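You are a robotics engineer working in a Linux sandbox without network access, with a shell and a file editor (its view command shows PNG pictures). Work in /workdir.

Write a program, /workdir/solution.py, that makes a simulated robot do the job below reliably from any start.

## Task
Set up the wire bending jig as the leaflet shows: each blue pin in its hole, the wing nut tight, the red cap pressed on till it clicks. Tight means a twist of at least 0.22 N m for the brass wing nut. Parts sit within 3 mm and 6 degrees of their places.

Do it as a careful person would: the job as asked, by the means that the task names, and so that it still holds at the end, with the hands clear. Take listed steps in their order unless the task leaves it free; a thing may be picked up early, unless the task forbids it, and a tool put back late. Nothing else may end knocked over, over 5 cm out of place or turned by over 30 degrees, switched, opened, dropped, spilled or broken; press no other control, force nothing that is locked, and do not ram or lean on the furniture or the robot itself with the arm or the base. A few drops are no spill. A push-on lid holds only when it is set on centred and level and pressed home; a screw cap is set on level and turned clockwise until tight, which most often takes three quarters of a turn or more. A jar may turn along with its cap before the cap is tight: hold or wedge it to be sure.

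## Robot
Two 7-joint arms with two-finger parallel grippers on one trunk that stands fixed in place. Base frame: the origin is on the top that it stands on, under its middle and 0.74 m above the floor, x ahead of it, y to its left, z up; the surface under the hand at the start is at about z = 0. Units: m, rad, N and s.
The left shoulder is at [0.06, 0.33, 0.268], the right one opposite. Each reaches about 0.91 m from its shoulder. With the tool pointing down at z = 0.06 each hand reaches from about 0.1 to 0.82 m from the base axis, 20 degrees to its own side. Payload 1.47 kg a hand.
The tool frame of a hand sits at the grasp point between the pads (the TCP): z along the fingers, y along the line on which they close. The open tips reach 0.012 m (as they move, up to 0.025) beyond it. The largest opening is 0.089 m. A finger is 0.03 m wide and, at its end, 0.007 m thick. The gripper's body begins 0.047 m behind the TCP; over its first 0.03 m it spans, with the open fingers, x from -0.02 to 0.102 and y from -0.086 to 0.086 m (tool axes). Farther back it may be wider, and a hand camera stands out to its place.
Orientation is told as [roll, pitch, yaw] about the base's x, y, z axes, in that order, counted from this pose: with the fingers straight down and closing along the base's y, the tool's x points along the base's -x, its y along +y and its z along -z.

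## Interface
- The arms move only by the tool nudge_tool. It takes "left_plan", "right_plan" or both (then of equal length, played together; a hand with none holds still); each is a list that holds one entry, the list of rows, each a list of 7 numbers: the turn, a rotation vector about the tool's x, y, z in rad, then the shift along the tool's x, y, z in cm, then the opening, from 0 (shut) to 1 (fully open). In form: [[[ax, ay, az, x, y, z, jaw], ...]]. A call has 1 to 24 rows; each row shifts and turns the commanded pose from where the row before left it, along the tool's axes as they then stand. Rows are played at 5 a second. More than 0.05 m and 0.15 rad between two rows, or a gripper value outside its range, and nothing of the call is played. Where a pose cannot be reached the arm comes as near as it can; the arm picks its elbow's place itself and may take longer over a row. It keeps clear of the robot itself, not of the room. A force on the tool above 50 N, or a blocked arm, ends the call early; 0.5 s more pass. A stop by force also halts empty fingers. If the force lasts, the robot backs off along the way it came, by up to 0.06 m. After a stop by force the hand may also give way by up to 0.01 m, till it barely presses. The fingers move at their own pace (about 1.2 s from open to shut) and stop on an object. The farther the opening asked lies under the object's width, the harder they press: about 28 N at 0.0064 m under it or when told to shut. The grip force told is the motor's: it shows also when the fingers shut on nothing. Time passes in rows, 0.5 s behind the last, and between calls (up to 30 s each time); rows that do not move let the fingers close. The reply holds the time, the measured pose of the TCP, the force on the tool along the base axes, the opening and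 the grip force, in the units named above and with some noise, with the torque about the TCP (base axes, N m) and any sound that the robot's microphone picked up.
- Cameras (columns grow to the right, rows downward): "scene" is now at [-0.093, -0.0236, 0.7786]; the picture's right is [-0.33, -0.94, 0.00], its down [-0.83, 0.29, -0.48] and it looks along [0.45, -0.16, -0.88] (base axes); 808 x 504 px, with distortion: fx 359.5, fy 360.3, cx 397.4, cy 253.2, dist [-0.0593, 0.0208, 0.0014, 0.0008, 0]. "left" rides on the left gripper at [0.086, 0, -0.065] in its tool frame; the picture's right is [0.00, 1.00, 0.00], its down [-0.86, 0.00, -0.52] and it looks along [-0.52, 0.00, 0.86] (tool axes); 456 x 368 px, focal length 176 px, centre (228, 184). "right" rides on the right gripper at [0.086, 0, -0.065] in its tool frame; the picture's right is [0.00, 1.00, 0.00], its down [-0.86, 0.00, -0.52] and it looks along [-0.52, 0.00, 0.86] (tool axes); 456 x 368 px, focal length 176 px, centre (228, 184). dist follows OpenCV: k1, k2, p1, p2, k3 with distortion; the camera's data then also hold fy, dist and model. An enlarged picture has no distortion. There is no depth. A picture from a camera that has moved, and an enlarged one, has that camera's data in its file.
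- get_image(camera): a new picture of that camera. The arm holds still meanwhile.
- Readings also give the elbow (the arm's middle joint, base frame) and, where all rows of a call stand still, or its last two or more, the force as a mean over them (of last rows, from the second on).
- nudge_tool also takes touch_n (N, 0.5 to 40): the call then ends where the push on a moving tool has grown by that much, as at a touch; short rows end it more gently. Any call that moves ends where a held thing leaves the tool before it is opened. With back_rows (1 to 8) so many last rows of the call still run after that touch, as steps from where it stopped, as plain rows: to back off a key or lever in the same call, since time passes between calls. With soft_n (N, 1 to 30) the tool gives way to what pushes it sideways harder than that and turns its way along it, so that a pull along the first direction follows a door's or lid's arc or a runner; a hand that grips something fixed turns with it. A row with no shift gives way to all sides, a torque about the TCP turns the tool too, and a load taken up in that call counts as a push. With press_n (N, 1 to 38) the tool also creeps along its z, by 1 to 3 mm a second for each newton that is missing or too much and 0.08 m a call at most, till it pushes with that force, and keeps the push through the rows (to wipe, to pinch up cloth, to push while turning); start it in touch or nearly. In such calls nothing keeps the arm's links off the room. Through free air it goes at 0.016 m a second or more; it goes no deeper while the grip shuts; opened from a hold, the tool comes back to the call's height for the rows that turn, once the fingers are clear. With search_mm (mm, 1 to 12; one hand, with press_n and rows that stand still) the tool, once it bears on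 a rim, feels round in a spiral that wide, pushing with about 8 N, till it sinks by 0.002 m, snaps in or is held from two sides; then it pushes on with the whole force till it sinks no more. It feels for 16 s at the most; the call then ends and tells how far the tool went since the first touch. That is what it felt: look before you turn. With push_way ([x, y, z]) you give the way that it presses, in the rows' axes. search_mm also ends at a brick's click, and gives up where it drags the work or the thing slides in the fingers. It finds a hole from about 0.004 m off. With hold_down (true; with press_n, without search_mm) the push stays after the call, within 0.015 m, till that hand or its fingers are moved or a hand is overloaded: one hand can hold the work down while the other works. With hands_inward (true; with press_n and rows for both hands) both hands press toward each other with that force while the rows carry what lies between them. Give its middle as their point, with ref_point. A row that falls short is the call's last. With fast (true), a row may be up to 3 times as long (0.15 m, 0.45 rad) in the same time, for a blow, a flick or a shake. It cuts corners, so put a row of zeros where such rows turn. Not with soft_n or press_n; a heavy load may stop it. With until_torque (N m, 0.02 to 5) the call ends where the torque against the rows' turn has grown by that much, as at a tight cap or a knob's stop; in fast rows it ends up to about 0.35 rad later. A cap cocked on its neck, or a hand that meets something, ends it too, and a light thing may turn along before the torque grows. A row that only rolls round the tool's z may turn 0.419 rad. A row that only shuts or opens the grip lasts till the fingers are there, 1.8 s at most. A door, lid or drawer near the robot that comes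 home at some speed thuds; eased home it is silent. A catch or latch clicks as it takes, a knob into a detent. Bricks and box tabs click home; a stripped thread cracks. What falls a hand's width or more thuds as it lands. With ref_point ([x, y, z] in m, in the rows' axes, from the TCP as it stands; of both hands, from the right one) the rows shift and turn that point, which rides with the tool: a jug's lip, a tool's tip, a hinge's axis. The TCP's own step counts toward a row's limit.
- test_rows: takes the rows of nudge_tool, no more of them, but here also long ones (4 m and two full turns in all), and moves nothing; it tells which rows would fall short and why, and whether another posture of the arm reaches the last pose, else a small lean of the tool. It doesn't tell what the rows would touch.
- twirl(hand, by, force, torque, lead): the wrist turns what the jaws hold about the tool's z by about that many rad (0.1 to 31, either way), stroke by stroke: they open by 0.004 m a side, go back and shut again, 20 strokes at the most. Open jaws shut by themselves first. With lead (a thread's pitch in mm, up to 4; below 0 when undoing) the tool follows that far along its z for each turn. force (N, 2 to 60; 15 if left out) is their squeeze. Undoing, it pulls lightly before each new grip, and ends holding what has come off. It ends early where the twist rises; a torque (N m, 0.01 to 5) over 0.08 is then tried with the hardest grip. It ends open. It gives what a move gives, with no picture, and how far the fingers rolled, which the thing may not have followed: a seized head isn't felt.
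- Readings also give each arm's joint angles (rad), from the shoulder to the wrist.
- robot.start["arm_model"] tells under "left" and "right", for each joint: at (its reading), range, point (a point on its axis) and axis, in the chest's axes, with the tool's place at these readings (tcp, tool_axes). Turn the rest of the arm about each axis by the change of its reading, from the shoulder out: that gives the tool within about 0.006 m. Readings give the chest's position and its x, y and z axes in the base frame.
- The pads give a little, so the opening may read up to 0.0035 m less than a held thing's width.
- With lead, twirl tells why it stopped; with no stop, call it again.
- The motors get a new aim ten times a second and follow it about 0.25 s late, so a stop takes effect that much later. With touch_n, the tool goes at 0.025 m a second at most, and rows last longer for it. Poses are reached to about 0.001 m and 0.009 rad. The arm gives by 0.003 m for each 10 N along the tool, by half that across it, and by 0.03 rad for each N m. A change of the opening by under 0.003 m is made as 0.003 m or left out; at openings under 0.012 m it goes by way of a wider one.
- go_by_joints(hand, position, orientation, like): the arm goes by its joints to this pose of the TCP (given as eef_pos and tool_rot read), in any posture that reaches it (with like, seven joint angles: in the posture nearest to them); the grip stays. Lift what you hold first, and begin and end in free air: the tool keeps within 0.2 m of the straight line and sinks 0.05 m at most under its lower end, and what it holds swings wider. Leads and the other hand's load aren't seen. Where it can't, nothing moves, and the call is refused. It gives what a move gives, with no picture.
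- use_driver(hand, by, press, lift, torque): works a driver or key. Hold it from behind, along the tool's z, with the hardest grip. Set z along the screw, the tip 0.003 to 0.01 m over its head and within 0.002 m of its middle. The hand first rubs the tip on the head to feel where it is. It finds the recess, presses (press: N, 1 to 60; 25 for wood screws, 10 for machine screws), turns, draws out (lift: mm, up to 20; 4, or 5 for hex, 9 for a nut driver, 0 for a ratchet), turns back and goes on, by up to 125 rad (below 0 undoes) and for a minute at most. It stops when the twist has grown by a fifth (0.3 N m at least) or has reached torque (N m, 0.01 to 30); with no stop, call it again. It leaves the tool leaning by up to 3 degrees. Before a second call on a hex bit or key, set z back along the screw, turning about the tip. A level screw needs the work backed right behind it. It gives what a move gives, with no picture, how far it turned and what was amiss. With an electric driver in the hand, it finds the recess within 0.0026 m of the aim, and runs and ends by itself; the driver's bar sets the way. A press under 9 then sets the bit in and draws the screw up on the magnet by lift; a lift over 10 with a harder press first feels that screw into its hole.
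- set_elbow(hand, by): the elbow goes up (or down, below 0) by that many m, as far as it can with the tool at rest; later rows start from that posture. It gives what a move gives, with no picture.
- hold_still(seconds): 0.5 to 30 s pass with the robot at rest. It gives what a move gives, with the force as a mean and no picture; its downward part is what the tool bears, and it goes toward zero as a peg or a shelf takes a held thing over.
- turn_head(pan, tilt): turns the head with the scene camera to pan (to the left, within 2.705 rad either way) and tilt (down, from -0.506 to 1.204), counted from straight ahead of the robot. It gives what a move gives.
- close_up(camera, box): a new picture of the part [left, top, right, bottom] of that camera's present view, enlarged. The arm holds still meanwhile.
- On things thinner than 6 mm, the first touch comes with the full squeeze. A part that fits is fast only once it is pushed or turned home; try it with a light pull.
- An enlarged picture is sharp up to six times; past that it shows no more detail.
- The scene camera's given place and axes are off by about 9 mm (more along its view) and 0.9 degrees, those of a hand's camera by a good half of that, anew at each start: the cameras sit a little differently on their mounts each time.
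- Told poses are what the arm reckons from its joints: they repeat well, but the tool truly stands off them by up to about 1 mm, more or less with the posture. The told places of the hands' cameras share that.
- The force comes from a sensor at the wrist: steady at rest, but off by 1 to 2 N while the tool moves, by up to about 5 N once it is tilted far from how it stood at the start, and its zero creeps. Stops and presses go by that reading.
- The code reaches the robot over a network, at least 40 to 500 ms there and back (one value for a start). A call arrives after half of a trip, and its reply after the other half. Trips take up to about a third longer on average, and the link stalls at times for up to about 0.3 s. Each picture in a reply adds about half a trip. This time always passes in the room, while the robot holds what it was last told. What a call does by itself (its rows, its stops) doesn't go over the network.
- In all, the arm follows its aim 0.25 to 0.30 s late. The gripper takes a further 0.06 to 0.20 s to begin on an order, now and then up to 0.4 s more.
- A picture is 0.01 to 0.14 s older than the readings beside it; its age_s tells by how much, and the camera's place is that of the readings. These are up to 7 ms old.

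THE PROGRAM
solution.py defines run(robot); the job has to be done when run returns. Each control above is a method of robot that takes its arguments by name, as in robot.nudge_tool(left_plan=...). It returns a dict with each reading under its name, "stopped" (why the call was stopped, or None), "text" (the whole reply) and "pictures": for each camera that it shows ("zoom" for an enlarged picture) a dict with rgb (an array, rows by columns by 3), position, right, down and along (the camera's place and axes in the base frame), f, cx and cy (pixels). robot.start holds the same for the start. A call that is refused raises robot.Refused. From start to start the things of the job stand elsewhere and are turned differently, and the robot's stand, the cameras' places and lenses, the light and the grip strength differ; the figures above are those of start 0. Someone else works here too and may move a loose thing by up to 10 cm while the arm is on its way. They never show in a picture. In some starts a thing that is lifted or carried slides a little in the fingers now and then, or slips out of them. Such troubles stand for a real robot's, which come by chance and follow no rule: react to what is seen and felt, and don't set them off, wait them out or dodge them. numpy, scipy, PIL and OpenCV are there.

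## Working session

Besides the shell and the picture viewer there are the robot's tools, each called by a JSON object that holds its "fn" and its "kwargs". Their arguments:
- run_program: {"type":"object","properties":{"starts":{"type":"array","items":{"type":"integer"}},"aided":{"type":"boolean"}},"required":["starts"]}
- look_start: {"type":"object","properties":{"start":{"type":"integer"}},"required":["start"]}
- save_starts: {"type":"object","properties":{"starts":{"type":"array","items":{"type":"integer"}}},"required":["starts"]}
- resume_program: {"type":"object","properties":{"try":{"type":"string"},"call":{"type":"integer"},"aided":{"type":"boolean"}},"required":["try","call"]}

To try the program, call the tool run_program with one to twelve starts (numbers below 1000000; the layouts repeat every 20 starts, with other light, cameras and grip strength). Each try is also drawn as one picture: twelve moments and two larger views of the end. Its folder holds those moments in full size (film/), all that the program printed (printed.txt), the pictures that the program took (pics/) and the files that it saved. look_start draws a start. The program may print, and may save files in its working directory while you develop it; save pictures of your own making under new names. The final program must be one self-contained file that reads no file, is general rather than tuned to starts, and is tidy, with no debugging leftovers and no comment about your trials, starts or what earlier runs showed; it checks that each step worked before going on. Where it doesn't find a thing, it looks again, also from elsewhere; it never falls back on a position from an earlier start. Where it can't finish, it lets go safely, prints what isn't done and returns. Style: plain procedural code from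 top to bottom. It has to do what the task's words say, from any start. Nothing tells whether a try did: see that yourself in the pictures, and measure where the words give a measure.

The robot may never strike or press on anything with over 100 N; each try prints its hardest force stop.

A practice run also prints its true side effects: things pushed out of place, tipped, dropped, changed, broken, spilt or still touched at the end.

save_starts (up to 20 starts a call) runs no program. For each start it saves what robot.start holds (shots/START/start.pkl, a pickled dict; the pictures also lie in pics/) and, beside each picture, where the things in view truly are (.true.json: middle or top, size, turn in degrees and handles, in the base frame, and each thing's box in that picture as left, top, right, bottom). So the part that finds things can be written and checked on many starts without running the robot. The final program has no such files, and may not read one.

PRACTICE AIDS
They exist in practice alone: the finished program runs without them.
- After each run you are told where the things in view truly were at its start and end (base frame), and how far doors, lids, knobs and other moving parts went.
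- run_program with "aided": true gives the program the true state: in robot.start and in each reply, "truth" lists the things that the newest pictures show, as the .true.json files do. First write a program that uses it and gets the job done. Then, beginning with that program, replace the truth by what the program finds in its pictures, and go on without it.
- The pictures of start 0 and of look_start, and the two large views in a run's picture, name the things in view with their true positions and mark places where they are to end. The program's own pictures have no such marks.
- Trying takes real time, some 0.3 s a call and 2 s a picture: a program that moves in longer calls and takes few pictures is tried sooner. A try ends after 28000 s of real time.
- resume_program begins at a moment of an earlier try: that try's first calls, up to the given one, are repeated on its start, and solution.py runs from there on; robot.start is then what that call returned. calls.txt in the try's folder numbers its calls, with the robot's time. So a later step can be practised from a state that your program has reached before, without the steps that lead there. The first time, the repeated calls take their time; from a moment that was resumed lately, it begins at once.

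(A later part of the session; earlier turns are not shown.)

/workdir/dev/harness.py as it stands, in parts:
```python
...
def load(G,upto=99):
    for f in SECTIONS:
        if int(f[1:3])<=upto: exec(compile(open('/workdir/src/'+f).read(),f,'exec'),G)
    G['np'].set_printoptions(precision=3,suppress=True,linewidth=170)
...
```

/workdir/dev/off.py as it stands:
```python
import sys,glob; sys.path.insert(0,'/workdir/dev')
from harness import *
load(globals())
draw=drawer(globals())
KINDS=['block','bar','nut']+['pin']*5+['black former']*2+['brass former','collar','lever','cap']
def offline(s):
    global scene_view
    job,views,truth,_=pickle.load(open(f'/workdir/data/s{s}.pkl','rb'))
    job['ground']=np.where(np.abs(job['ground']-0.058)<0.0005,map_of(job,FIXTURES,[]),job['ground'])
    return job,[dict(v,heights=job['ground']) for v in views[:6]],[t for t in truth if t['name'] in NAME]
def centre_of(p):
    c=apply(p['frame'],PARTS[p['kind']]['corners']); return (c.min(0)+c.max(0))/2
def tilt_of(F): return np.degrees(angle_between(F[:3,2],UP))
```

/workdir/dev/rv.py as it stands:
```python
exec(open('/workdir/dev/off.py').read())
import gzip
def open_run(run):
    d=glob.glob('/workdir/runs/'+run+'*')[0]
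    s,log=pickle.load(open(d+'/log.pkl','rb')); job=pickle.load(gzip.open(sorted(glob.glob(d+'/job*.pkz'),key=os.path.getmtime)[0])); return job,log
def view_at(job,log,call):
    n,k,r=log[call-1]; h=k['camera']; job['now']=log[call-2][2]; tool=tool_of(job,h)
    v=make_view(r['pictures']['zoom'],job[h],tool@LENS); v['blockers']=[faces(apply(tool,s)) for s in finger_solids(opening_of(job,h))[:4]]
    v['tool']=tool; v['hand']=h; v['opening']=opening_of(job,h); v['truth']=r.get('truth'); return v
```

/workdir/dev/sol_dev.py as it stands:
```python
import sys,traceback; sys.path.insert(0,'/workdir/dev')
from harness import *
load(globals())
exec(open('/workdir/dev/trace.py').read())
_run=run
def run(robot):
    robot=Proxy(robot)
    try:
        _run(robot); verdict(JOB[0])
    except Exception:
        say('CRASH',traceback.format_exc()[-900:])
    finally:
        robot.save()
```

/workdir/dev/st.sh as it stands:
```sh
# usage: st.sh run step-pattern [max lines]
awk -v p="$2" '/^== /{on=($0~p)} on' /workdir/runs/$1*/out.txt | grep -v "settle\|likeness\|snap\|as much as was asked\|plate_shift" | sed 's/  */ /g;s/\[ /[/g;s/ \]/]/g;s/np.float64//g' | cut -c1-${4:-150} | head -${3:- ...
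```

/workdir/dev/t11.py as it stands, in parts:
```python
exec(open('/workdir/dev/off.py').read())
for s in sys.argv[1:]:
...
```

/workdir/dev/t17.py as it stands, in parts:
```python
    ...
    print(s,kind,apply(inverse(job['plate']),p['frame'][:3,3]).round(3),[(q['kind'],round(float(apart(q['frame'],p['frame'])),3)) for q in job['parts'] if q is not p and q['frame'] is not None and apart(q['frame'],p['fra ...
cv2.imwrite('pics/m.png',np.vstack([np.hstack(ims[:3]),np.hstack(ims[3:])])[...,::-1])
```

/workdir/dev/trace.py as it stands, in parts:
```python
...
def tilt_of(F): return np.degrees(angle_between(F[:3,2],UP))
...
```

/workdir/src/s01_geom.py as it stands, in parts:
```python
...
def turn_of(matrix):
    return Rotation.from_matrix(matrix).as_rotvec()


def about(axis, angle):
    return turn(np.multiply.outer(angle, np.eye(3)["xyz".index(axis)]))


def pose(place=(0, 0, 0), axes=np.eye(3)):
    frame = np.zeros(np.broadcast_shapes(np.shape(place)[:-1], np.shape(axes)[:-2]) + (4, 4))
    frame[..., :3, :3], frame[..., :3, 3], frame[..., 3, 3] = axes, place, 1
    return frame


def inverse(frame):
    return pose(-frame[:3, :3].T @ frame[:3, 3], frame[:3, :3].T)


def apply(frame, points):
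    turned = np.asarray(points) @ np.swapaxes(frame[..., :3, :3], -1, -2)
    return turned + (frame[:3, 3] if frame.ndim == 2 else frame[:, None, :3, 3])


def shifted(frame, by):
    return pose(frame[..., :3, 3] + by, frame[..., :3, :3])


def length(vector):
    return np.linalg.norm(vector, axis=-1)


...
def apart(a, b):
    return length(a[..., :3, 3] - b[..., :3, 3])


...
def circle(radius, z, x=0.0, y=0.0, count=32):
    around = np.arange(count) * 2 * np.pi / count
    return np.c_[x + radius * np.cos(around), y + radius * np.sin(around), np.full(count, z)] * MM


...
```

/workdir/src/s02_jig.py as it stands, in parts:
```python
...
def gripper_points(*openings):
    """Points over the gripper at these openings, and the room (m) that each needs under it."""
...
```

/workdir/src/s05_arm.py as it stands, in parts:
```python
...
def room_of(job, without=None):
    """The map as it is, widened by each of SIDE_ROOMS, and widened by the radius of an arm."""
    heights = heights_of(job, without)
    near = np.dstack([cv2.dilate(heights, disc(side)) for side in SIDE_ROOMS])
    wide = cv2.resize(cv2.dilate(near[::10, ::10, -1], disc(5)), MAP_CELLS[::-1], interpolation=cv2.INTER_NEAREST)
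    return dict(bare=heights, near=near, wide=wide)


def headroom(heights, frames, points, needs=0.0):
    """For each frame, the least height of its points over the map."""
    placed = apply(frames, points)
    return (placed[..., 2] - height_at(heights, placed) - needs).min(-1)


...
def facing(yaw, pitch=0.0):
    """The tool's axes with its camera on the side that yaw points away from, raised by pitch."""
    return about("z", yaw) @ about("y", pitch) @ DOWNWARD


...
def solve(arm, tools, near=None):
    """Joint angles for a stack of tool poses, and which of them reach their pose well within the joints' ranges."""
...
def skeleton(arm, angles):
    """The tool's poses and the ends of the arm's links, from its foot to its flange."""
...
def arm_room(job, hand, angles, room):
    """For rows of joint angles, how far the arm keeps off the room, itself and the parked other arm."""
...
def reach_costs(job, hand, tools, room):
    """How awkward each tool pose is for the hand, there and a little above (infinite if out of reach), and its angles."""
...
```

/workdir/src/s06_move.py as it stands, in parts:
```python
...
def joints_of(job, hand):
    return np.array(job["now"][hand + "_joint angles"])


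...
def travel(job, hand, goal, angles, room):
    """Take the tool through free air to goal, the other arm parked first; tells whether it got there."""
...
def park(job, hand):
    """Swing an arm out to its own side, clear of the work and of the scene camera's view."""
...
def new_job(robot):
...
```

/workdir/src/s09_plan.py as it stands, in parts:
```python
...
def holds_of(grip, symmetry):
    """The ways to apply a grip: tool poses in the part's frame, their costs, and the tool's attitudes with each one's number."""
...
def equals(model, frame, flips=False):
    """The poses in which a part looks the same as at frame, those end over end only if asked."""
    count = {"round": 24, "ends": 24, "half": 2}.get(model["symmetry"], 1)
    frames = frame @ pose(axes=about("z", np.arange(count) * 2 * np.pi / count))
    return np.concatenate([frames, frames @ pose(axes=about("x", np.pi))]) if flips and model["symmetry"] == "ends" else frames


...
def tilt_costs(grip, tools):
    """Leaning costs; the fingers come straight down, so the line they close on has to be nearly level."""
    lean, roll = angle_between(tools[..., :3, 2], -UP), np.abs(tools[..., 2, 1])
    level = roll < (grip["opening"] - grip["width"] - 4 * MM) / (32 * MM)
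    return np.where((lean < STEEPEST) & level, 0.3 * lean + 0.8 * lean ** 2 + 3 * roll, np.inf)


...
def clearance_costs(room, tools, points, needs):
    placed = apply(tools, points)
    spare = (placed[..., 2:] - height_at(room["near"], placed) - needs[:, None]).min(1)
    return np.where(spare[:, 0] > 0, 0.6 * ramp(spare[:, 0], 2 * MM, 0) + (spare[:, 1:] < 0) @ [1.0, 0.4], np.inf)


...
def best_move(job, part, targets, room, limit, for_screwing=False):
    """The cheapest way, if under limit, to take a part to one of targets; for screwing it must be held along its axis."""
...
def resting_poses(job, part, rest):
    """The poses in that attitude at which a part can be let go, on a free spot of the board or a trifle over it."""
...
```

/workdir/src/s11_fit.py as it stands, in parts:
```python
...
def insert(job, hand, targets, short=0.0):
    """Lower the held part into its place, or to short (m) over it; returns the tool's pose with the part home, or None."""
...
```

```bash
cd /workdir && sh dev/st.sh 024_start45 cap 16; echo; sh dev/st.sh 024_start49 "row 4" 22; sh dev/st.sh 024_start49 "row 4" 200 | tail -14; echo;  sh dev/st.sh 024_start48 "row 3" 34
```

```text
== red cap t=1066
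#650 inspect cap at [0.17 -0.206 0.007] tilt 179 truth [1. 0.1 0.6] t180 y-40.0 14s
#650 plan_move right w22 cost 7.4 lean 30,60 rest 1 
#653 travel left failed 6s
#666 check_hold True hold [1.5 -0.3 25.9] tilt 179.4 truth [0.4 -1.9 -0.5] t180 y-39.0 
#666 pick True open 21.6 grip 28 hold [1.5 -0.3 25.9] 28s
#669 check_hold True hold [1.6 -0.6 25.7] tilt 89.7 truth [-0.9 2.6 -1.4] t91 y30.0 
#673 set_down True 24s
#680 inspect cap at [0.364 -0.262 0.024] tilt 88 truth [-0.6 1. 0.6] t90 y29.0 9s
#680 plan_move FAIL 
#680 make_room False 
#686 inspect cap at [0.364 -0.261 0.025] tilt 89 truth [-0.6 1. 0.4] t90 y29.0 9s
#686 plan_move right w22 cost 0.5 lean 1,0 rest 1 
#696 check_hold True hold [-0.9 -0.5 16.3] tilt 89.2 truth [-1.6 1.3 -1.] t90 y30.0 
#696 pick True open 21.6 grip 27 hold [-0.9 -0.5 16.3] 22s
#699 check_hold True hold [-0.7 -0.4 16.1] tilt 89.6 truth [-2. -1.1 -0.9] t91 y119.0 

== pin in row 4, column 4 t=746
#415 inspect pin at [0.537 0.37 0.005] tilt 90 truth [1. -0.6 0.6] t90 y90.0 10s
#415 plan_move left w12 cost 2.0 lean 0,0 rest 1 
#425 check_hold True hold [-3.5 -0.2 21.5] tilt 90.2 truth [0.4 -0.5 0.] t90 y90.0 
#425 pick True open 11.6 grip 28 hold [-3.5 -0.2 21.5] 18s
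#428 check_hold True hold [-3.8 -0.2 21.7] tilt 89.6 truth [0.7 -0.4 0.1] t90 y90.0 
#432 set_down True 18s
#439 inspect pin at [0.365 0.22 0.02] tilt 90 truth [0.1 -0.4 0.4] t90 y90.0 10s
#439 plan_move FAIL 
#439 make_room False 
#445 inspect pin at [0.365 0.221 0.019] tilt 90 truth [-0.1 -0.6 0.6] t90 y90.0 10s
#445 plan_move left w12 cost 1.6 lean 0,0 rest 1 
#455 check_hold True hold [0.2 -0.2 21.9] tilt 89.8 truth [1.2 -0.9 -0.1] t90 y90.0 
#455 pick True open 11.6 grip 28 hold [0.2 -0.2 21.9] 22s
#458 check_hold True hold [0.3 -0.3 21.8] tilt 90.2 truth [1. -0.5 0.2] t90 y61.0 
#462 set_down True 16s
#469 inspect pin at [0.365 0.22 0.02] tilt 90 truth [-0. -0.7 0.4] t90 y61.0 9s
#469 plan_move FAIL 
#469 make_room False 
#475 inspect pin at [0.365 0.22 0.019] tilt 90 truth [0.1 -0.7 0.5] t90 y61.0 9s
#475 plan_move left w12 cost 1.5 lean 0,0 rest 1 
#485 check_hold True hold [-0.4 -0.2 21.4] tilt 89.7 truth [0.1 -0.4 0.8] t90 y60.0 
#655 inspect pin at [0.366 0.221 0.02] tilt 90 truth [0.1 -0.9 0.1] t90 y-30.0 11s
#655 plan_move left w12 cost 5.8 lean 53,38 rest 0 
#665 check_hold True hold [-8.3 -0.3 26.1] tilt 89.3 truth [-0.2 -0.1 0.4] t90 y-30.0 
#665 pick True open 11.6 grip 28 hold [-8.3 -0.3 26.1] 24s
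#668 check_hold True hold [-8.2 -0.3 26.] tilt 178.8 truth [0. 0.1 -0.] t179 y64.0 
#672 set_down True 21s
#679 inspect pin at [0.364 0.221 0.034] tilt 0 truth [0.7 0.4 0.3] t180 y64.0 9s
#679 plan_move left w12 cost 0.4 lean 8,8 rest None 
#689 check_hold True hold [-1.5 -0.2 26.1] tilt 0.7 truth [0.7 -0.4 0.8] t180 y64.0 
#689 pick True open 11.9 grip 29 hold [-1.5 -0.2 26.1] 20s
#692 check_hold True hold [-1.3 -0.2 26.1] tilt 0.3 truth [0.1 -1.3 0.3] t179 y39.0 
#696 insert over -0.2 15s
#701 fit True 24s
#701 STEP pin in row 4, column 4 True 612s

== pin in row 3, column 5 t=1446
#775 inspect pin at [0.534 0.163 0.013] tilt 65 truth [0.7 0.6 0.] t65 y58.0 9s
#775 plan_move right w12 cost 4.6 lean 25,0 rest 1 
#791 check_hold True hold [-0.5 -0.1 22.4] tilt 64.2 truth [0.2 -1.2 -0.8] t65 y58.0 
#791 pick True open 11.7 grip 28 hold [-0.5 -0.1 22.4] 32s
#796 check_hold True hold [-0.9 -0.1 22.7] tilt 90.3 truth [-0.3 -0.3 0.] t90 y121.0 
#800 set_down True 20s
#807 inspect pin at [0.385 -0.15 0.02] tilt 90 truth [-1.2 -0.3 0.4] t90 y121.0 9s
#807 plan_move FAIL 
#807 make_room False 
#817 inspect pin at [0.535 0.336 0.004] tilt 90 truth [-0.3 -1. 2.] t90 y90.0 18s
#817 plan_move left w16 cost 1.7 lean 0,0 rest 2 
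#829 check_hold True hold [-1.1 0.4 22.] tilt 89.5 truth [0.3 1.4 0.4] t90 y90.0 
#829 pick True open 11.7 grip 28 hold [-1.1 0.4 22.] 22s
#829 set_down False 
#829 handiest none 
#829 line_up failed 
#834 check_hold True hold [-1.1 0.4 22.1] tilt 90.2 truth [1.2 0.6 1.] t90 y90.0 
#838 set_down True 20s
#845 inspect pin at [0.366 0.22 0.02] tilt 90 truth [0.9 0.6 -0.1] t90 y90.0 8s
#845 plan_move right w12 cost 8.6 lean 52,38 rest 0 
#859 check_hold True hold [-7.8 -0.3 25.9] tilt 90.5 truth [-0.3 -1.1 0.2] t90 y89.0 
#859 pick True open 11.7 grip 28 hold [-7.8 -0.3 25.9] 29s
#864 check_hold True hold [-7.6 -0.2 25.7] tilt 1.4 truth [-0.5 -0.3 -0.2] t179 y102.0 
#868 set_down True 23s
#875 inspect pin at [0.366 -0.31 0.034] tilt 0 truth [-1. 0.3 -0.] t180 y102.0 9s
#875 plan_move right w12 cost 0.4 lean 0,0 rest None 
#885 check_hold True hold [-0.3 -0.1 24.9] tilt 0.4 truth [-0.9 0.4 -0.2] t180 y102.0 
#885 pick True open 12.1 grip 28 hold [-0.3 -0.1 24.9] 19s
#888 check_hold True hold [-0.4 -0.1 25.] tilt 0.3 truth [-0.9 -1.3 0.3] t180 y-126.0 
#892 insert over -0.4 22s
#897 fit True 31s
#897 STEP pin in row 3, column 5 True 258s
```

```bash
cd /workdir && cat >> dev/rv.py <<'E'
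def snap_of(run,after):
    d=glob.glob('/workdir/runs/'+run+'*')[0]
    n=min(int(os.path.basename(f)[3:-4]) for f in glob.glob(d+'/job*.pkz') if int(os.path.basename(f)[3:-4])>=after)
    return pickle.load(gzip.open(d+'/job%d.pkz'%n))
def show(mv): return 'FAIL' if not mv else '%s w%.0f c%.1f(%.0f,%.0f) r%s'%(mv['hand'][0],mv['grip']['width']/MM,mv['cost'],180-tilt_of(mv['source']@mv['tool']),180-tilt_of(mv.get('target',mv['source'])@mv['tool']),mv.get('rest'))
def log_of(run): return pickle.load(open(glob.glob('/workdir/runs/'+run+'*')[0]+'/log.pkl','rb'))[1]
E
cat > dev/t18.py <<'E'
exec(open('/workdir/dev/rv.py').read())
job=snap_of('024_start40',200); job['refused']=[]
p=job['parts'][2]; F=p['frame']; print(F.round(3), 'roll',np.degrees(np.arcsin(F[2,0])), headroom(job['floor'],F[None],PARTS['nut']['corners'])/MM)
room=room_of(job,p)
for dz in (0,0.5,1,1.5):
  for roll in (None,):
    q=dict(p,frame=shifted(F,dz*MM*UP))
    print(dz,show(best_move(job,q,resting_poses(job,q,CRADLED),room,12)))
log=log_of('024_start42')
for i in range(318,326):
    n,k,r=log[i]; print(i+1,n,r['right_eef_pos'],r['right_joint angles'],r['stopped'])
print(job['right']['limits'])
E
python dev/t18.py
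```

```text
[[ 0.955 -0.297 -0.003  0.365]
 [-0.006 -0.01  -1.    -0.355]
 [ 0.297  0.955 -0.012  0.021]
 [ 0.     0.     0.     1.   ]] roll 17.303930959527126 [-0.973]
0 FAIL
0.5 FAIL
1 FAIL
1.5 FAIL
319 nudge_tool [0.2758, 0.09, 0.0847] [1.072, 0.222, 0.023, 2.217, 0.002, 0.703, 0.836] stopped in row 13 (right hand): the force on the tool changed by as much as was asked; the commanded pose now lies on the row's line, as far along as the tool got
320 nudge_tool [0.2745, 0.0889, 0.0841] [1.295, 0.22, -0.199, 2.229, 0.065, 0.693, 2.986] None
321 nudge_tool [0.2743, 0.0891, 0.084] [2.37, 0.953, -1.447, 2.138, 1.08, 1.162, 3.054] None
322 nudge_tool [0.2743, 0.0891, 0.0839] [2.37, 0.953, -1.447, 2.138, 1.08, 1.161, 3.056] None
323 nudge_tool [0.2743, 0.0891, 0.0839] [2.37, 0.953, -1.447, 2.138, 1.08, 1.161, 3.056] None
324 nudge_tool [0.2743, 0.0892, 0.0931] [2.381, 0.942, -1.47, 2.135, 1.061, 1.175, 3.065] None
325 go_by_joints [-0.0097, -0.8544, 0.2236] [0.97, -0.264, -2.653, 1.751, -0.04, 1.201, 0.028] None
326 go_by_joints [-0.0098, -0.8544, 0.2236] [0.97, -0.264, -2.653, 1.751, -0.04, 1.201, 0.028] None
[[-3.054  3.054]
 [-2.025  2.059]
 [-3.054  3.054]
 [-0.052  3.159]
 [-3.054  3.054]
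 [-1.658  3.107]
 [-3.054  3.054]]
```

```bash
cd /workdir && cat > dev/t18.py <<'E'
exec(open('/workdir/dev/rv.py').read())
job=snap_of('024_start40',200); job['refused']=[]
p=job['parts'][2]; F=shifted(p['frame'],0.97*MM*UP); room=room_of(job,p); m=PARTS['nut']; g=m['grips'][2]; H=holds_of(g,'half')
T=resting_poses(job,p,CRADLED)
pts=gripper_points(g['width'],g['opening'])
for name,frames in (('src',equals(m,F)),('tgt',T)):
    for f in frames:
        tools=f@H['tools']; c=tilt_costs(g,tools); ok=np.isfinite(c); cl=np.full(len(c),np.inf); cl[ok]=clearance_costs(room,tools[ok],*pts)
        ok2=np.isfinite(cl); r=reach_costs(job,'right',tools[ok2],room)[0] if ok2.any() else np.array([])
        print(name,ok.sum(),ok2.sum(),np.isfinite(r).sum(),np.flatnonzero(ok2)[:40])
print(job['plate'], [(q['kind'],q['frame'][:3,3].round(3)) for q in job['parts'] if q['frame'] is not None and apart(q['frame'],T[0])<0.09])
E
python dev/t18.py
```

```text
src 274 6 3 [165 166 172 547 555 556]
src 274 6 3 [345 346 352 367 375 376]
tgt 278 0 0 []
tgt 278 0 0 []
[[ 1.     0.     0.     0.385]
 [-0.     1.    -0.    -0.12 ]
 [-0.     0.     1.     0.036]
 [ 0.     0.     0.     1.   ]] [('black former', array([ 0.32 , -0.199,  0.053]))]
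```

```bash
cd /workdir && sh dev/st.sh 024_start41 bar 50 130; sh dev/st.sh 024_start46 bar 70 130 | grep -v "inspect bar\|REFUSED"; cat > dev/t19.py <<'E'
exec(open('/workdir/dev/rv.py').read())
log=log_of('024_start41')
for i in range(213,226):
    n,k,r=log[i]
    if isinstance(r,str): print(i+1,n,k,r); continue
    print(i+1,n,r.get('right_eef_pos'),r.get('right_tool_rot'),r.get('right_joint angles'),[l[:260] for l in r['text'].split('\n') if not l.startswith(('t:','left_','right_','chest','head','right joints','left joints'))])
E
python dev/t19.py
```

```text
== green clamp bar t=158
#100 inspect bar at [0.172 -0.283 0.023] tilt 90 truth [4.4 -1.2 0.7] t90 y-122.0 9s
#100 plan_move right w52 cost 4.9 lean 37,38 rest 1 
REFUSED go_by_joints it found no way there; nothing moved
#107 travel right failed 14s
#107 pick False open 88.7 grip 0 hold 14s
#113 inspect bar at [0.172 -0.283 0.024] tilt 90 truth [4.4 -1.5 0.] t90 y-122.0 10s
#113 plan_move left w52 cost 6.0 lean 23,22 rest 1 
REFUSED go_by_joints it found no way there; nothing moved
#119 travel left failed 12s
#119 pick False open 88.7 grip 0 hold 12s
#125 inspect bar at [0.172 -0.283 0.024] tilt 89 truth [4.2 -1.5 0.3] t90 y-122.0 10s
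#125 plan_move left w52 cost 6.7 lean 16,15 rest 1 
REFUSED go_by_joints it found no way there; nothing moved
#127 travel left failed 
#127 pick False open 88.7 grip 0 hold 
#133 inspect bar at [0.172 -0.283 0.024] tilt 90 truth [4.1 -1.5 0.] t90 y-122.0 12s
#133 plan_move right w52 cost 7.2 lean 37,38 rest 1 
#145 pick False open 66.0 grip 0 hold 23s
#152 inspect bar at [0.172 -0.283 0.024] tilt 90 truth [4.5 -1.6 0.3] t90 y-122.0 12s
#152 plan_move right w52 cost 1.5 lean 30,30 rest 2 9s
#162 check_hold True hold [-10.2 -0.4 33.2] tilt 89.7 truth [-0.4 -0.9 -0.1] t90 y180.0 
#162 pick True open 13.2 grip 28 hold [-10.2 -0.4 33.2] 32s
#162 set_down False 
#162 handiest none 
#162 line_up failed 
#162 handiest none 
#162 line_up failed 
#165 check_hold True hold [-10.5 -0.4 33.3] tilt 89.8 truth [2.9 -1.9 0.2] t90 y-150.0 
#169 set_down True 24s
#176 inspect bar at [0.315 -0.254 0.024] tilt 90 truth [2.8 -1.7 0.4] t90 y-150.0 9s
#176 plan_move right w52 cost 7.3 lean 52,38 rest None 
#186 check_hold True hold [0. 0. 29.2] tilt 89.5 truth [1.8 -1. 0.5] t90 y-150.0 
#186 pick True open 52.0 grip 28 hold [0. 0. 29.2] 21s
#191 check_hold True hold [-0.1 0. 29.4] tilt 0.3 truth [0.3 0. 0.8] t1 y-90.0 
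#195 insert over -0.5 20s
#200 fit True 27s
#200 STEP green clamp bar True 231s
== green clamp bar t=167
#115 plan_move left w52 cost 7.2 lean 27,22 rest None 
#126 pick False open 66.5 grip 0 hold 18s
#127 travel left failed 
#128 travel left failed 
#129 travel left failed 
#130 travel left failed 
#131 travel left failed 
#132 travel left failed 
#138 inspect ('bar', False) 19s
#149 plan_move right w52 cost 8.7 lean 54,52 rest None 
#164 pick False open 66.5 grip 0 hold 25s
#165 travel right failed 
#172 travel left failed 6s
#176 plan_move left w52 cost 10.9 lean 26,22 rest None 
#183 pick False open 66.0 grip 0 hold 9s
#185 travel left failed 
#194 travel left failed 6s
#199 plan_move right w20 cost 6.2 lean 37,38 rest 0 
#202 travel left failed 7s
#206 travel right failed 12s
#206 pick False open 88.8 grip 0 hold 12s
#212 plan_move right w52 cost 12.5 lean 53,52 rest None 
#223 pick False open 66.5 grip 0 hold 20s
#230 plan_move left w52 cost 13.1 lean 53,52 rest None 
#233 travel left failed 7s
#233 pick False open 88.8 grip 0 hold 7s
#245 plan_move right w20 cost 10.0 lean 37,38 rest 0 
#246 travel left failed 
#250 travel right failed 9s
#250 pick False open 88.8 grip 0 hold 9s
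#256 plan_move right w60 cost 5.0 lean 30,30 rest 2 7s
#257 travel right failed 
#257 pick False open 88.8 grip 0 hold 5s
#263 plan_move right w24 cost 5.9 lean 30,30 rest 2 6s
#264 travel right failed 
#264 pick False open 88.8 grip 0 hold 
#270 plan_move left w24 cost 6.8 lean 0,0 rest 2 9s
#275 travel left failed 12s
#275 pick False open 88.8 grip 0 hold 12s
#284 travel left failed 5s
#289 plan_move left w24 cost 6.7 lean 0,0 rest 2 7s
#292 travel left failed 8s
#292 pick False open 88.8 grip 0 hold 9s
#302 travel left failed 5s
#306 plan_move right w60 cost 9.0 lean 30,30 rest 2 9s
#307 travel left failed 6s
#320 check_hold True hold [3.5 0.2 20.1] tilt 15.0 truth [0.8 -0.8 -4.9] t15 y-57.0 
#320 pick True open 56.9 grip 27 hold [3.5 0.2 20.1] 27s
#320 set_down False 
#323 check_hold True hold [3.4 0.2 20.4] tilt 14.9 truth [1.7 -0.3 -4.9] t15 y-60.0 
#327 set_down True 16s
214 go_by_joints [-0.0087, -0.8543, 0.2234] [-0.085, -0.045, 1.437] [0.986, -0.262, -2.672, 1.751, -0.033, 1.203, 0.024] []
215 go_by_joints [-0.0091, -0.8545, 0.2234] [-0.085, -0.045, 1.437] [0.986, -0.264, -2.67, 1.749, -0.033, 1.203, 0.024] []
216 go_by_joints [-0.009, -0.8546, 0.2233] [-0.086, -0.047, 1.437] [0.986, -0.264, -2.67, 1.749, -0.035, 1.203, 0.024] []
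217 nudge_tool [-0.0091, -0.8546, 0.2232] [-0.085, -0.045, 1.437] [0.986, -0.264, -2.67, 1.751, -0.035, 1.203, 0.024] []
218 go_by_joints [0.2717, -0.5541, 0.159] [-0.475, -0.338, 2.374] [0.318, -0.464, -1.318, 2.389, -0.016, 1.269, -0.024] []
219 go_by_joints [0.1515, -0.3654, 0.0986] [-0.002, -0.522, 2.88] [-0.309, -0.702, -0.005, 3.018, -0.028, 1.347, -0.037] []
220 hold_still [0.1514, -0.3655, 0.0984] [-0.003, -0.522, 2.882] [-0.309, -0.702, -0.009, 3.019, -0.028, 1.347, -0.038] []
221 close_up None None None ['3.96 times; it has an f, cx and cy of its own']
222 nudge_tool [0.1564, -0.3653, 0.1023] [-0.009, -0.522, 2.878] [-0.307, -0.689, -0.009, 2.998, -0.021, 1.353, -0.037] []
223 nudge_tool [0.158, -0.3676, 0.0929] [-0.007, -0.517, 2.878] [-0.311, -0.653, -0.012, 3.009, -0.028, 1.302, -0.038] []
224 nudge_tool [0.1519, -0.3652, 0.1388] [0.002, -0.524, 2.883] [-0.302, -0.805, -0.003, 2.943, -0.026, 1.527, -0.037] []
225 go_by_joints [0.1821, -0.3477, 0.1015] [0.002, 0.503, 0.525] [0.113, -0.675, 0.061, 2.995, -0.141, 1.295, 2.841] []
226 nudge_tool [0.1823, -0.3476, 0.1015] [0.002, 0.501, 0.525] [0.113, -0.674, 0.061, 2.995, -0.141, 1.295, 2.841] []
```

```bash
cd /workdir && cat > solution.py <<'E'
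import sys,traceback; sys.path.insert(0,'/workdir/dev')
from harness import *
load(globals())
def run(robot):
    job=new_job(robot); rng=np.random.default_rng(int(robot.start['left_eef_pos'][0]*1e4)); data=[]
    for h in HANDS: park(job,h)
    room=room_of(job); t0=time.time()
    for h,base in (('right','right'),('left','right'),('left','left'),('right','left')):
        B=job[base]['points'][0]; inward=-np.sign(B[1])
        for rep in range(6 if base=='right' else 2):
            bearing=inward*rng.uniform(-0.5,1.0); yaw=rng.uniform(-np.pi,np.pi); 
            start=pose(B*[1,1,0]+about('z',bearing)@np.array([0.22,0,0.17]),facing(yaw))
            a,ok=solve(job[h],start[None])
            if not ok[0] or arm_room(job,h,a,dict(wide=np.zeros(MAP_CELLS)))[0]<0.01: continue
            r0=dict(room,wide=np.zeros(MAP_CELLS),near=np.full(MAP_CELLS+(1,),0.12,np.float32))
            if not travel(job,h,start,a[0],r0): continue
            n=0
            while n<25:
                goal=pose(B*[1,1,0]+about('z',bearing+rng.uniform(-0.3,0.3))@np.array([rng.uniform(0.085,0.16),0,rng.uniform(0.02,0.09)]),facing(yaw+rng.uniform(-0.6,0.6),rng.uniform(-0.9,0.9))@about('x',rng.uniform(-0.2,0.2)))
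                ang,ok=solve(job[h],goal[None],joints_of(job,h)); 
                if not ok[0]: continue
                rm=arm_room(job,h,ang,dict(wide=np.full(MAP_CELLS,-1.0)))[0]
                if rm<-0.015 or rm>0.05: continue
                row=inverse(job[h]['aim'])@goal; n+=1
                try: r=robot.test_rows(**{h+'_plan':[[[*map(float,turn_of(row[:3,:3])),*map(float,100*row[:3,3]),0.3]]]})
                except robot.Refused as e: r=dict(text='REF '+str(e))
                data.append((h,base,goal,ang[0],rm,r['text'],joints_of(job,h),[k for k in r]))
    for h in HANDS: park(job,h)
    pickle.dump((robot.start['arm_model'],{h:{k:v for k,v in job[h].items()} for h in HANDS},data),open('probe.pkl','wb'))
    print(len(data),time.time()-t0)
E
```

```text
(no output)
```

{"fn": "run_program", "kwargs": {"starts": [41,46,40], "aided": true}}

```text
start 41: the program ran to its end; ended at 138 s after 234 calls; force stops 6, the hardest at 65 N; side effects: none; picture: runs/025_start41/film.png
truly, at the start (base frame, m): blue forming pin middle [0.44, 0.195, 0.034], turned 92.0 degrees; blue forming pin middle [0.438, 0.233, 0.034], turned 100.0 degrees; blue forming pin middle [0.317, 0.358, 0.034], turned -84.0 degrees; blue forming pin middle [0.463, 0.148, 0.034], turned 75.0 degrees; blue forming pin middle [0.455, -0.136, 0.034], turned -142.0 degrees; large black former middle [0.21, 0.057, 0.022], turned -88.0 degrees; large black former middle [0.211, 0.133, 0.022], turned -127.0 degrees; small brass former middle [0.168, -0.062, 0.022], turned -4.0 degrees; yellow stop block middle [0.27, 0.307, 0.029], turned 175.0 degrees; green clamp bar middle [0.176, -0.285, 0.024], turned -122.0 degrees; white pivot collar middle [0.284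, -0.445, 0.019], turned -97.0 degrees; bending lever middle [0.4, -0.345, 0.028], turned 0.0 degrees; brass wing nut middle [0.151, -0.361, 0.01], turned -177.0 degrees; red pivot cap middle [0.29, -0.387, 0.022], turned -38.0 degrees; bending jig leaflet middle [0.594, 0.039, 0.133], turned -92.0 degrees; drilled jig plate middle [0.335, -0.07, 0.041], turned -90.0 degrees
truly, at the end (base frame, m): blue forming pin middle [0.44, 0.195, 0.034], turned 92.0 degrees; blue forming pin middle [0.438, 0.233, 0.034], turned 100.0 degrees; blue forming pin middle [0.317, 0.358, 0.034], turned -84.0 degrees; blue forming pin middle [0.463, 0.148, 0.034], turned 75.0 degrees; blue forming pin middle [0.455, -0.136, 0.034], turned -142.0 degrees; large black former middle [0.21, 0.057, 0.022], turned -88.0 degrees; large black former middle [0.211, 0.133, 0.022], turned -127.0 degrees; small brass former middle [0.168, -0.062, 0.022], turned -4.0 degrees; yellow stop block middle [0.27, 0.307, 0.029], turned 175.0 degrees; green clamp bar middle [0.176, -0.285, 0.024], turned -122.0 degrees; white pivot collar middle [0.284, -0.445, 0.019], turned -97.0 degrees; bending lever middle [0.4, -0.345, 0.028], turned 0.0 degrees; brass wing nut middle [0.151, -0.361, 0.01], turned -177.0 degrees; red pivot cap middle [0.29, -0.387, 0.022], turned -38.0 degrees
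200 117.89192962646484

start 46: the program ran to its end; ended at 113 s after 333 calls; force stops 0; side effects: none; picture: runs/025_start46/film.png
truly, at the start (base frame, m): blue forming pin middle [0.514, 0.316, 0.034], turned 175.0 degrees; blue forming pin middle [0.482, 0.373, 0.034], turned 49.0 degrees; blue forming pin middle [0.377, 0.367, 0.034], turned 28.0 degrees; blue forming pin middle [0.481, 0.128, 0.034], turned -57.0 degrees; blue forming pin middle [0.422, 0.184, 0.034], turned -109.0 degrees; large black former middle [0.256, 0.327, 0.022], turned -164.0 degrees; large black former middle [0.216, 0.035, 0.022], turned 140.0 degrees; small brass former middle [0.327, 0.204, 0.022], turned 89.0 degrees; yellow stop block middle [0.216, 0.121, 0.029], turned -167.0 degrees; green clamp bar middle [0.167, -0.318, 0.008], turned -58.0 degrees; white pivot collar middle [0.344, -0.373, 0.019], turned -146.0 degrees; bending lever middle [0.45, -0.295, 0.028], turned 0.0 degrees; brass wing nut middle [0.172, -0.259, 0.008], turned 0.0 degrees; red pivot cap middle [0.257, -0.125, 0.022], turned 163.0 degrees; drilled jig plate middle [0.385, -0.02, 0.041], turned -90.0 degrees; bending jig work board middle [0.365, -0.02, 0.014], turned -90.0 degrees
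truly, at the end (base frame, m): blue forming pin middle [0.514, 0.316, 0.034], turned 175.0 degrees; blue forming pin middle [0.482, 0.373, 0.034], turned 49.0 degrees; blue forming pin middle [0.377, 0.367, 0.034], turned 28.0 degrees; blue forming pin middle [0.481, 0.128, 0.034], turned -57.0 degrees; blue forming pin middle [0.422, 0.184, 0.034], turned -109.0 degrees; large black former middle [0.256, 0.327, 0.022], turned -164.0 degrees; large black former middle [0.216, 0.035, 0.022], turned 140.0 degrees; small brass former middle [0.327, 0.204, 0.022], turned 89.0 degrees; yellow stop block middle [0.216, 0.121, 0.029], turned -167.0 degrees; green clamp bar middle [0.167, -0.318, 0.008], turned -58.0 degrees; white pivot collar middle [0.344, -0.373, 0.019], turned -146.0 degrees; bending lever middle [0.45, -0.295, 0.028], turned 0.0 degrees; brass wing nut middle [0.172, -0.259, 0.008], turned 0.0 degrees; red pivot cap middle [0.257, -0.125, 0.022], turned 163.0 degrees
300 118.74074053764343

start 40: the program ran to its end; ended at 133 s after 386 calls; force stops 0; side effects: none; picture: runs/025_start40/film.png
truly, at the start (base frame, m): blue forming pin middle [0.409, 0.278, 0.034], turned 177.0 degrees; blue forming pin middle [0.376, 0.265, 0.034], turned -137.0 degrees; blue forming pin middle [0.392, 0.191, 0.034], turned -89.0 degrees; blue forming pin middle [0.495, 0.1, 0.034], turned 132.0 degrees; blue forming pin middle [0.45, 0.065, 0.034], turned -90.0 degrees; large black former middle [0.341, 0.151, 0.022], turned 65.0 degrees; large black former middle [0.225, -0.142, 0.022], turned -179.0 degrees; small brass former middle [0.27, -0.029, 0.022], turned -11.0 degrees; yellow stop block middle [0.197, 0.134, 0.015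], turned 177.0 degrees; green clamp bar middle [0.207, -0.333, 0.014], turned -131.0 degrees; white pivot collar middle [0.355, -0.287, 0.019], turned 41.0 degrees; bending lever middle [0.45, -0.395, 0.028], turned 0.0 degrees; brass wing nut middle [0.203, -0.425, 0.01], turned 54.0 degrees; red pivot cap middle [0.234, -0.484, 0.022], turned -48.0 degrees; drilled jig plate middle [0.385, -0.12, 0.041], turned -90.0 degrees; bending jig leaflet middle [0.631, -0.103, 0.133], turned -90.0 degrees
truly, at the end (base frame, m): blue forming pin middle [0.409, 0.278, 0.034], turned 177.0 degrees; blue forming pin middle [0.376, 0.265, 0.034], turned -137.0 degrees; blue forming pin middle [0.392, 0.191, 0.034], turned -89.0 degrees; blue forming pin middle [0.495, 0.1, 0.034], turned 132.0 degrees; blue forming pin middle [0.45, 0.065, 0.034], turned -90.0 degrees; large black former middle [0.341, 0.151, 0.022], turned 65.0 degrees; large black former middle [0.225, -0.142, 0.022], turned -179.0 degrees; small brass former middle [0.27, -0.029, 0.022], turned -11.0 degrees; yellow stop block middle [0.197, 0.134, 0.015], turned 177.0 degrees; green clamp bar middle [0.207, -0.333, 0.014], turned -131.0 degrees; white pivot collar middle [0.355, -0.287, 0.019], turned 41.0 degrees; bending lever middle [0.45, -0.395, 0.028], turned 0.0 degrees; brass wing nut middle [0.203, -0.425, 0.01], turned 54.0 degrees; red pivot cap middle [0.234, -0.484, 0.022], turned -48.0 degrees
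350 134.66220879554749
```

```bash
cd /workdir && grep -n -i "force\|stop" runs/025_start41/calls.txt | head; awk '{print $1,$2,$4}' runs/025_start41/calls.txt | grep -v test_rows | tr '\n' ';' | cut -c1-1500; python - <<'E'
import pickle,re,collections
D=[]
for s in (40,41,46): D+=pickle.load(open(f'/workdir/runs/025_start{s}/probe.pkl','rb'))[2]
print(); print(D[0][7])
C=collections.Counter(); ex={}
for d in D:
    k=re.sub(r'-?\d+\.?\d*','#',d[5]); C[k]+=1; ex[k]=d[5]
for k,c in C.most_common(14): print(c,ex[k][:420].replace('\n',' | '))
E
```

```text
1 2.8 go_by_joints;2 5.5 go_by_joints;3 8.0 go_by_joints;4 11.1 go_by_joints;5 13.1 nudge_tool;6 14.2 nudge_tool;7 16.8 go_by_joints;8 19.2 go_by_joints;9 20.8 nudge_tool;35 31.6 go_by_joints;61 40.3 go_by_joints;87 49.7 go_by_joints;113 62.3 go_by_joints;139 71.5 go_by_joints;165 80.4 nudge_tool;166 83.0 go_by_joints;167 86.4 go_by_joints;168 88.8 nudge_tool;169 90.8 go_by_joints;170 92.5 go_by_joints;171 93.8 go_by_joints;172 95.0 go_by_joints;173 96.3 go_by_joints;174 97.6 go_by_joints;175 101.5 go_by_joints;201 114.6 go_by_joints;227 122.8 nudge_tool;228 125.5 go_by_joints;229 128.1 go_by_joints;230 129.6 nudge_tool;231 131.7 go_by_joints;232 133.4 go_by_joints;233 134.7 nudge_tool;234 137.6 go_by_joints;

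['stopped', 'text', 'right hand would fall short', 'truth', 'pictures']
442 every row is in reach
113 right hand would fall short: row 1 (row 1: the arm would meet the robot's body; short by 0.058 m and 0.279 rad; no clear posture reaches the last pose from here)
109 right hand would fall short: row 1 (row 1: the arm would meet the robot's body; short by 0.024 m and 0.105 rad; no clear posture reaches the last pose from here; it does with the tool turned by [0.035, 0.175, 0.192] rad about the base axes)
85 left hand would fall short: row 1 (row 1: the arm would meet the robot's body; short by 0.022 m and 0.122 rad; no clear posture reaches the last pose from here; it does with the tool turned by [-0.105, 0.384, 0.349] rad about the base axes)
63 left hand would fall short: row 1 (row 1: the arm would meet the robot's body; short by 0.069 m and 0.367 rad; no clear posture reaches the last pose from here)
28 left hand would fall short: row 1 (row 1: the arm would meet the other arm; short by 0.061 m and 0.209 rad; no clear posture reaches the last pose from here; it does with the tool turned by [-0.209, 0.157, 0.017] rad about the base axes)
5 left hand would fall short: row 1 (row 1: the arm would meet the other arm; short by 0.02 m and 0.017 rad; no clear posture reaches the last pose from here)
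3 right hand would fall short: row 1 (row 1: the arm would meet the other arm; short by 0.029 m and 0.087 rad; no clear posture reaches the last pose from here; it does with the tool turned by [0.209, 0.436, -0.192] rad about the base axes)
1 right hand would fall short: row 1 (row 1: joint 2, 4 at its end (1 is at the shoulder); short by 0.084 m and 0.489 rad; no clear posture reaches the last pose from here; it does with the tool turned by [0.017, 0.157, 0.209] rad about the base axes)
1 left hand would fall short: row 1 (row 1: the arm would meet the other arm; short by 0.009 m and 0.017 rad; another posture of the arm reaches the last pose)
```

View /workdir/runs/025_start41/film.png

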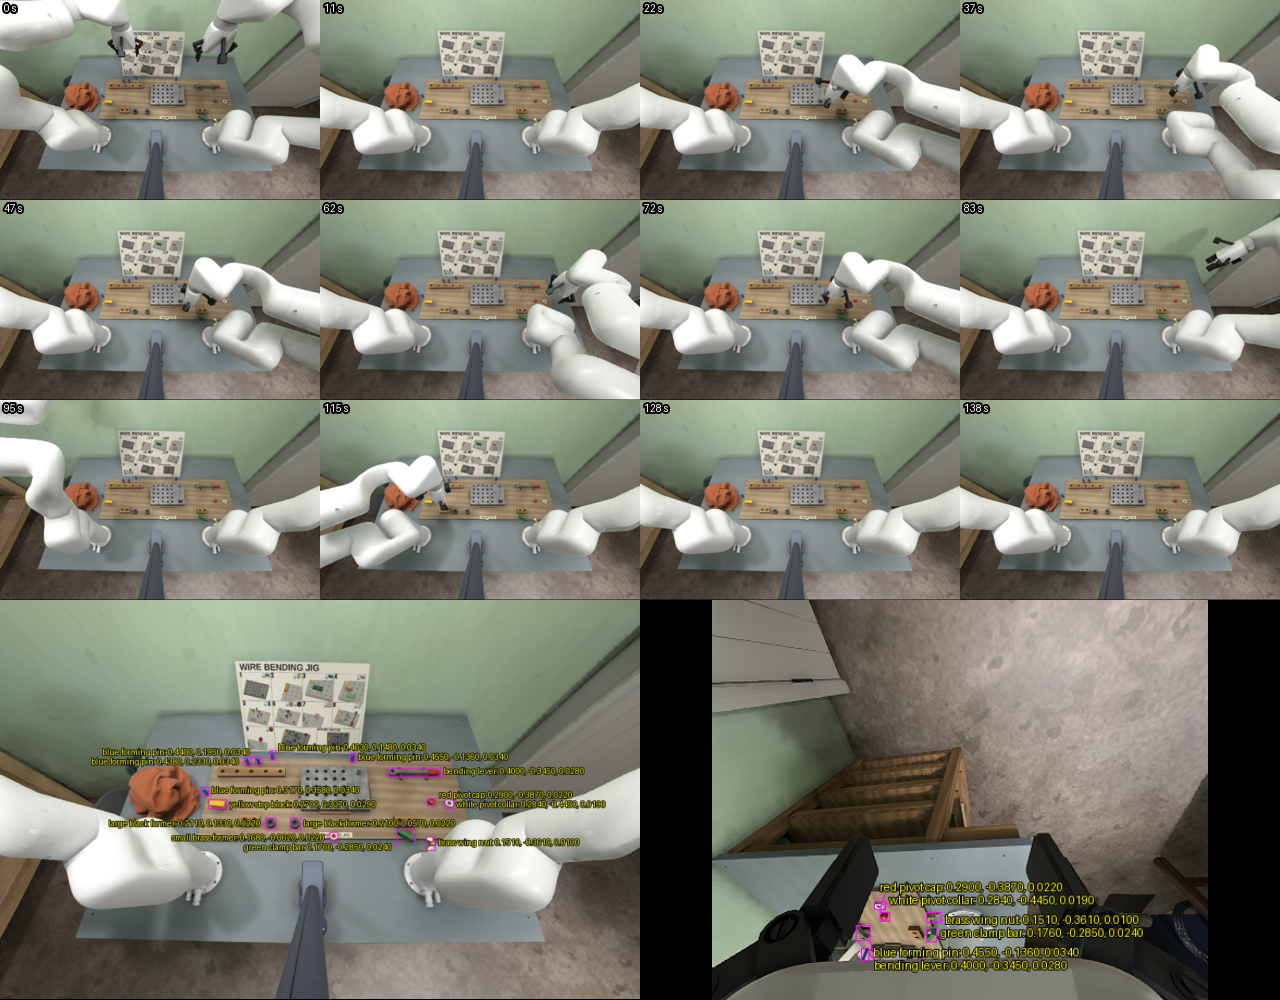

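```bash
cd /workdir && cp dev/sol_dev.py solution.py && cat > dev/t20.py <<'E'
exec(open('/workdir/dev/off.py').read())
import re
D=[]
for s in (40,41,46):
    am,arms,d=pickle.load(open(f'/workdir/runs/025_start{s}/probe.pkl','rb')); D+=[(arms,)+x for x in d]
rows=[]
G=gripper_points(WIDEST)[0]
for arms,h,base,goal,ang,rm,text,j0,_ in D:
    ok='every row' in text or 'another posture' in text
    tools,ends=skeleton(arms[h],ang[None]); e=ends[0]; B=arms[base]['points'][0]
    P=apply(goal,G); r=length(P[:,:2]-B[:2]); k=r.argmin()
    loc=apply(inverse(goal),np.array([[B[0],B[1],P[k,2]]]))[0]
    rows.append(dict(h=h,base=base,ok=ok,rm=rm,rg=r[k],zg=P[k,2],pk=G[k],rt=length(goal[:2,3]-B[:2]),rw=[length(e[i,:2]-B[:2]) for i in (7,8,9)],j=ang,goal=goal,e=e,B=B,arms=arms,text=text))
pickle.dump(rows,open('/tmp/rows.pkl','wb'))
import matplotlib; matplotlib.use('Agg'); import matplotlib.pyplot as plt
f,ax=plt.subplots(2,3,figsize=(14,8))
for i,own in enumerate((True,False)):
    R=[r for r in rows if (r['h']==r['base'])==own]; c=['g' if r['ok'] else 'r' for r in R]
    ax[i,0].scatter([r['rg'] for r in R],[r['zg'] for r in R],c=c,s=9); ax[i,0].set_title('gripper dist vs z')
    ax[i,1].scatter([r['rg'] for r in R],[r['rw'][1] for r in R],c=c,s=9); ax[i,1].set_title('gripper dist vs wrist dist')
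    ax[i,2].scatter([r['rm'] for r in R],[r['j'][3] for r in R],c=c,s=9); ax[i,2].set_title('room vs j4')
plt.tight_layout(); plt.savefig('pics/m.png',dpi=85)
E
python dev/t20.py
```

```text
Traceback (most recent call last):
  File "/workdir/dev/t20.py", line 15, in <module>
    import matplotlib; matplotlib.use('Agg'); import matplotlib.pyplot as plt
    ^^^^^^^^^^^^^^^^^
ModuleNotFoundError: No module named 'matplotlib'
```

```bash
cd /workdir && cat > dev/plot.py <<'E'
import cv2,numpy as np
def scatter(x,y,ok,title,w=440,h=360):
    im=np.full((h,w,3),255,np.uint8); x=np.array(x);y=np.array(y); x0,x1,y0,y1=x.min(),x.max(),y.min(),y.max()
    X=lambda v:int(45+(v-x0)/(x1-x0)*(w-55)); Y=lambda v:int(h-25-(v-y0)/(y1-y0)*(h-50))
    for t in np.linspace(x0,x1,6): cv2.line(im,(X(t),20),(X(t),h-25),(225,)*3); cv2.putText(im,'%.3f'%t,(X(t)-22,h-8),0,0.38,(0,0,0))
    for t in np.linspace(y0,y1,6): cv2.line(im,(45,Y(t)),(w-10,Y(t)),(225,)*3); cv2.putText(im,'%.3f'%t,(2,Y(t)+4),0,0.38,(0,0,0))
    for a,b,o in zip(x,y,ok): cv2.circle(im,(X(a),Y(b)),2,(0,160,0) if o else (0,0,230),-1)
    cv2.putText(im,title,(50,14),0,0.45,(0,0,0)); return im
E
cat > dev/t21.py <<'E'
exec(open('/workdir/dev/off.py').read()); from plot import *
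rows=pickle.load(open('/tmp/rows.pkl','rb')); out=[]
for own in (True,False):
    R=[r for r in rows if (r['h']==r['base'])==own]; c=[r['ok'] for r in R]
    out.append(np.hstack([scatter([r['rg'] for r in R],[r['zg'] for r in R],c,'gripper dist vs its z'),scatter([r['rg'] for r in R],[r['rw'][1] for r in R],c,'gripper dist vs wrist dist'),scatter([r['rm'] for r in R],[r['j'][3] for r in R],c,'room vs j4')]))
cv2.imwrite('pics/m.png',np.vstack(out))
E
python dev/t21.py
```

```text
(no output)
```

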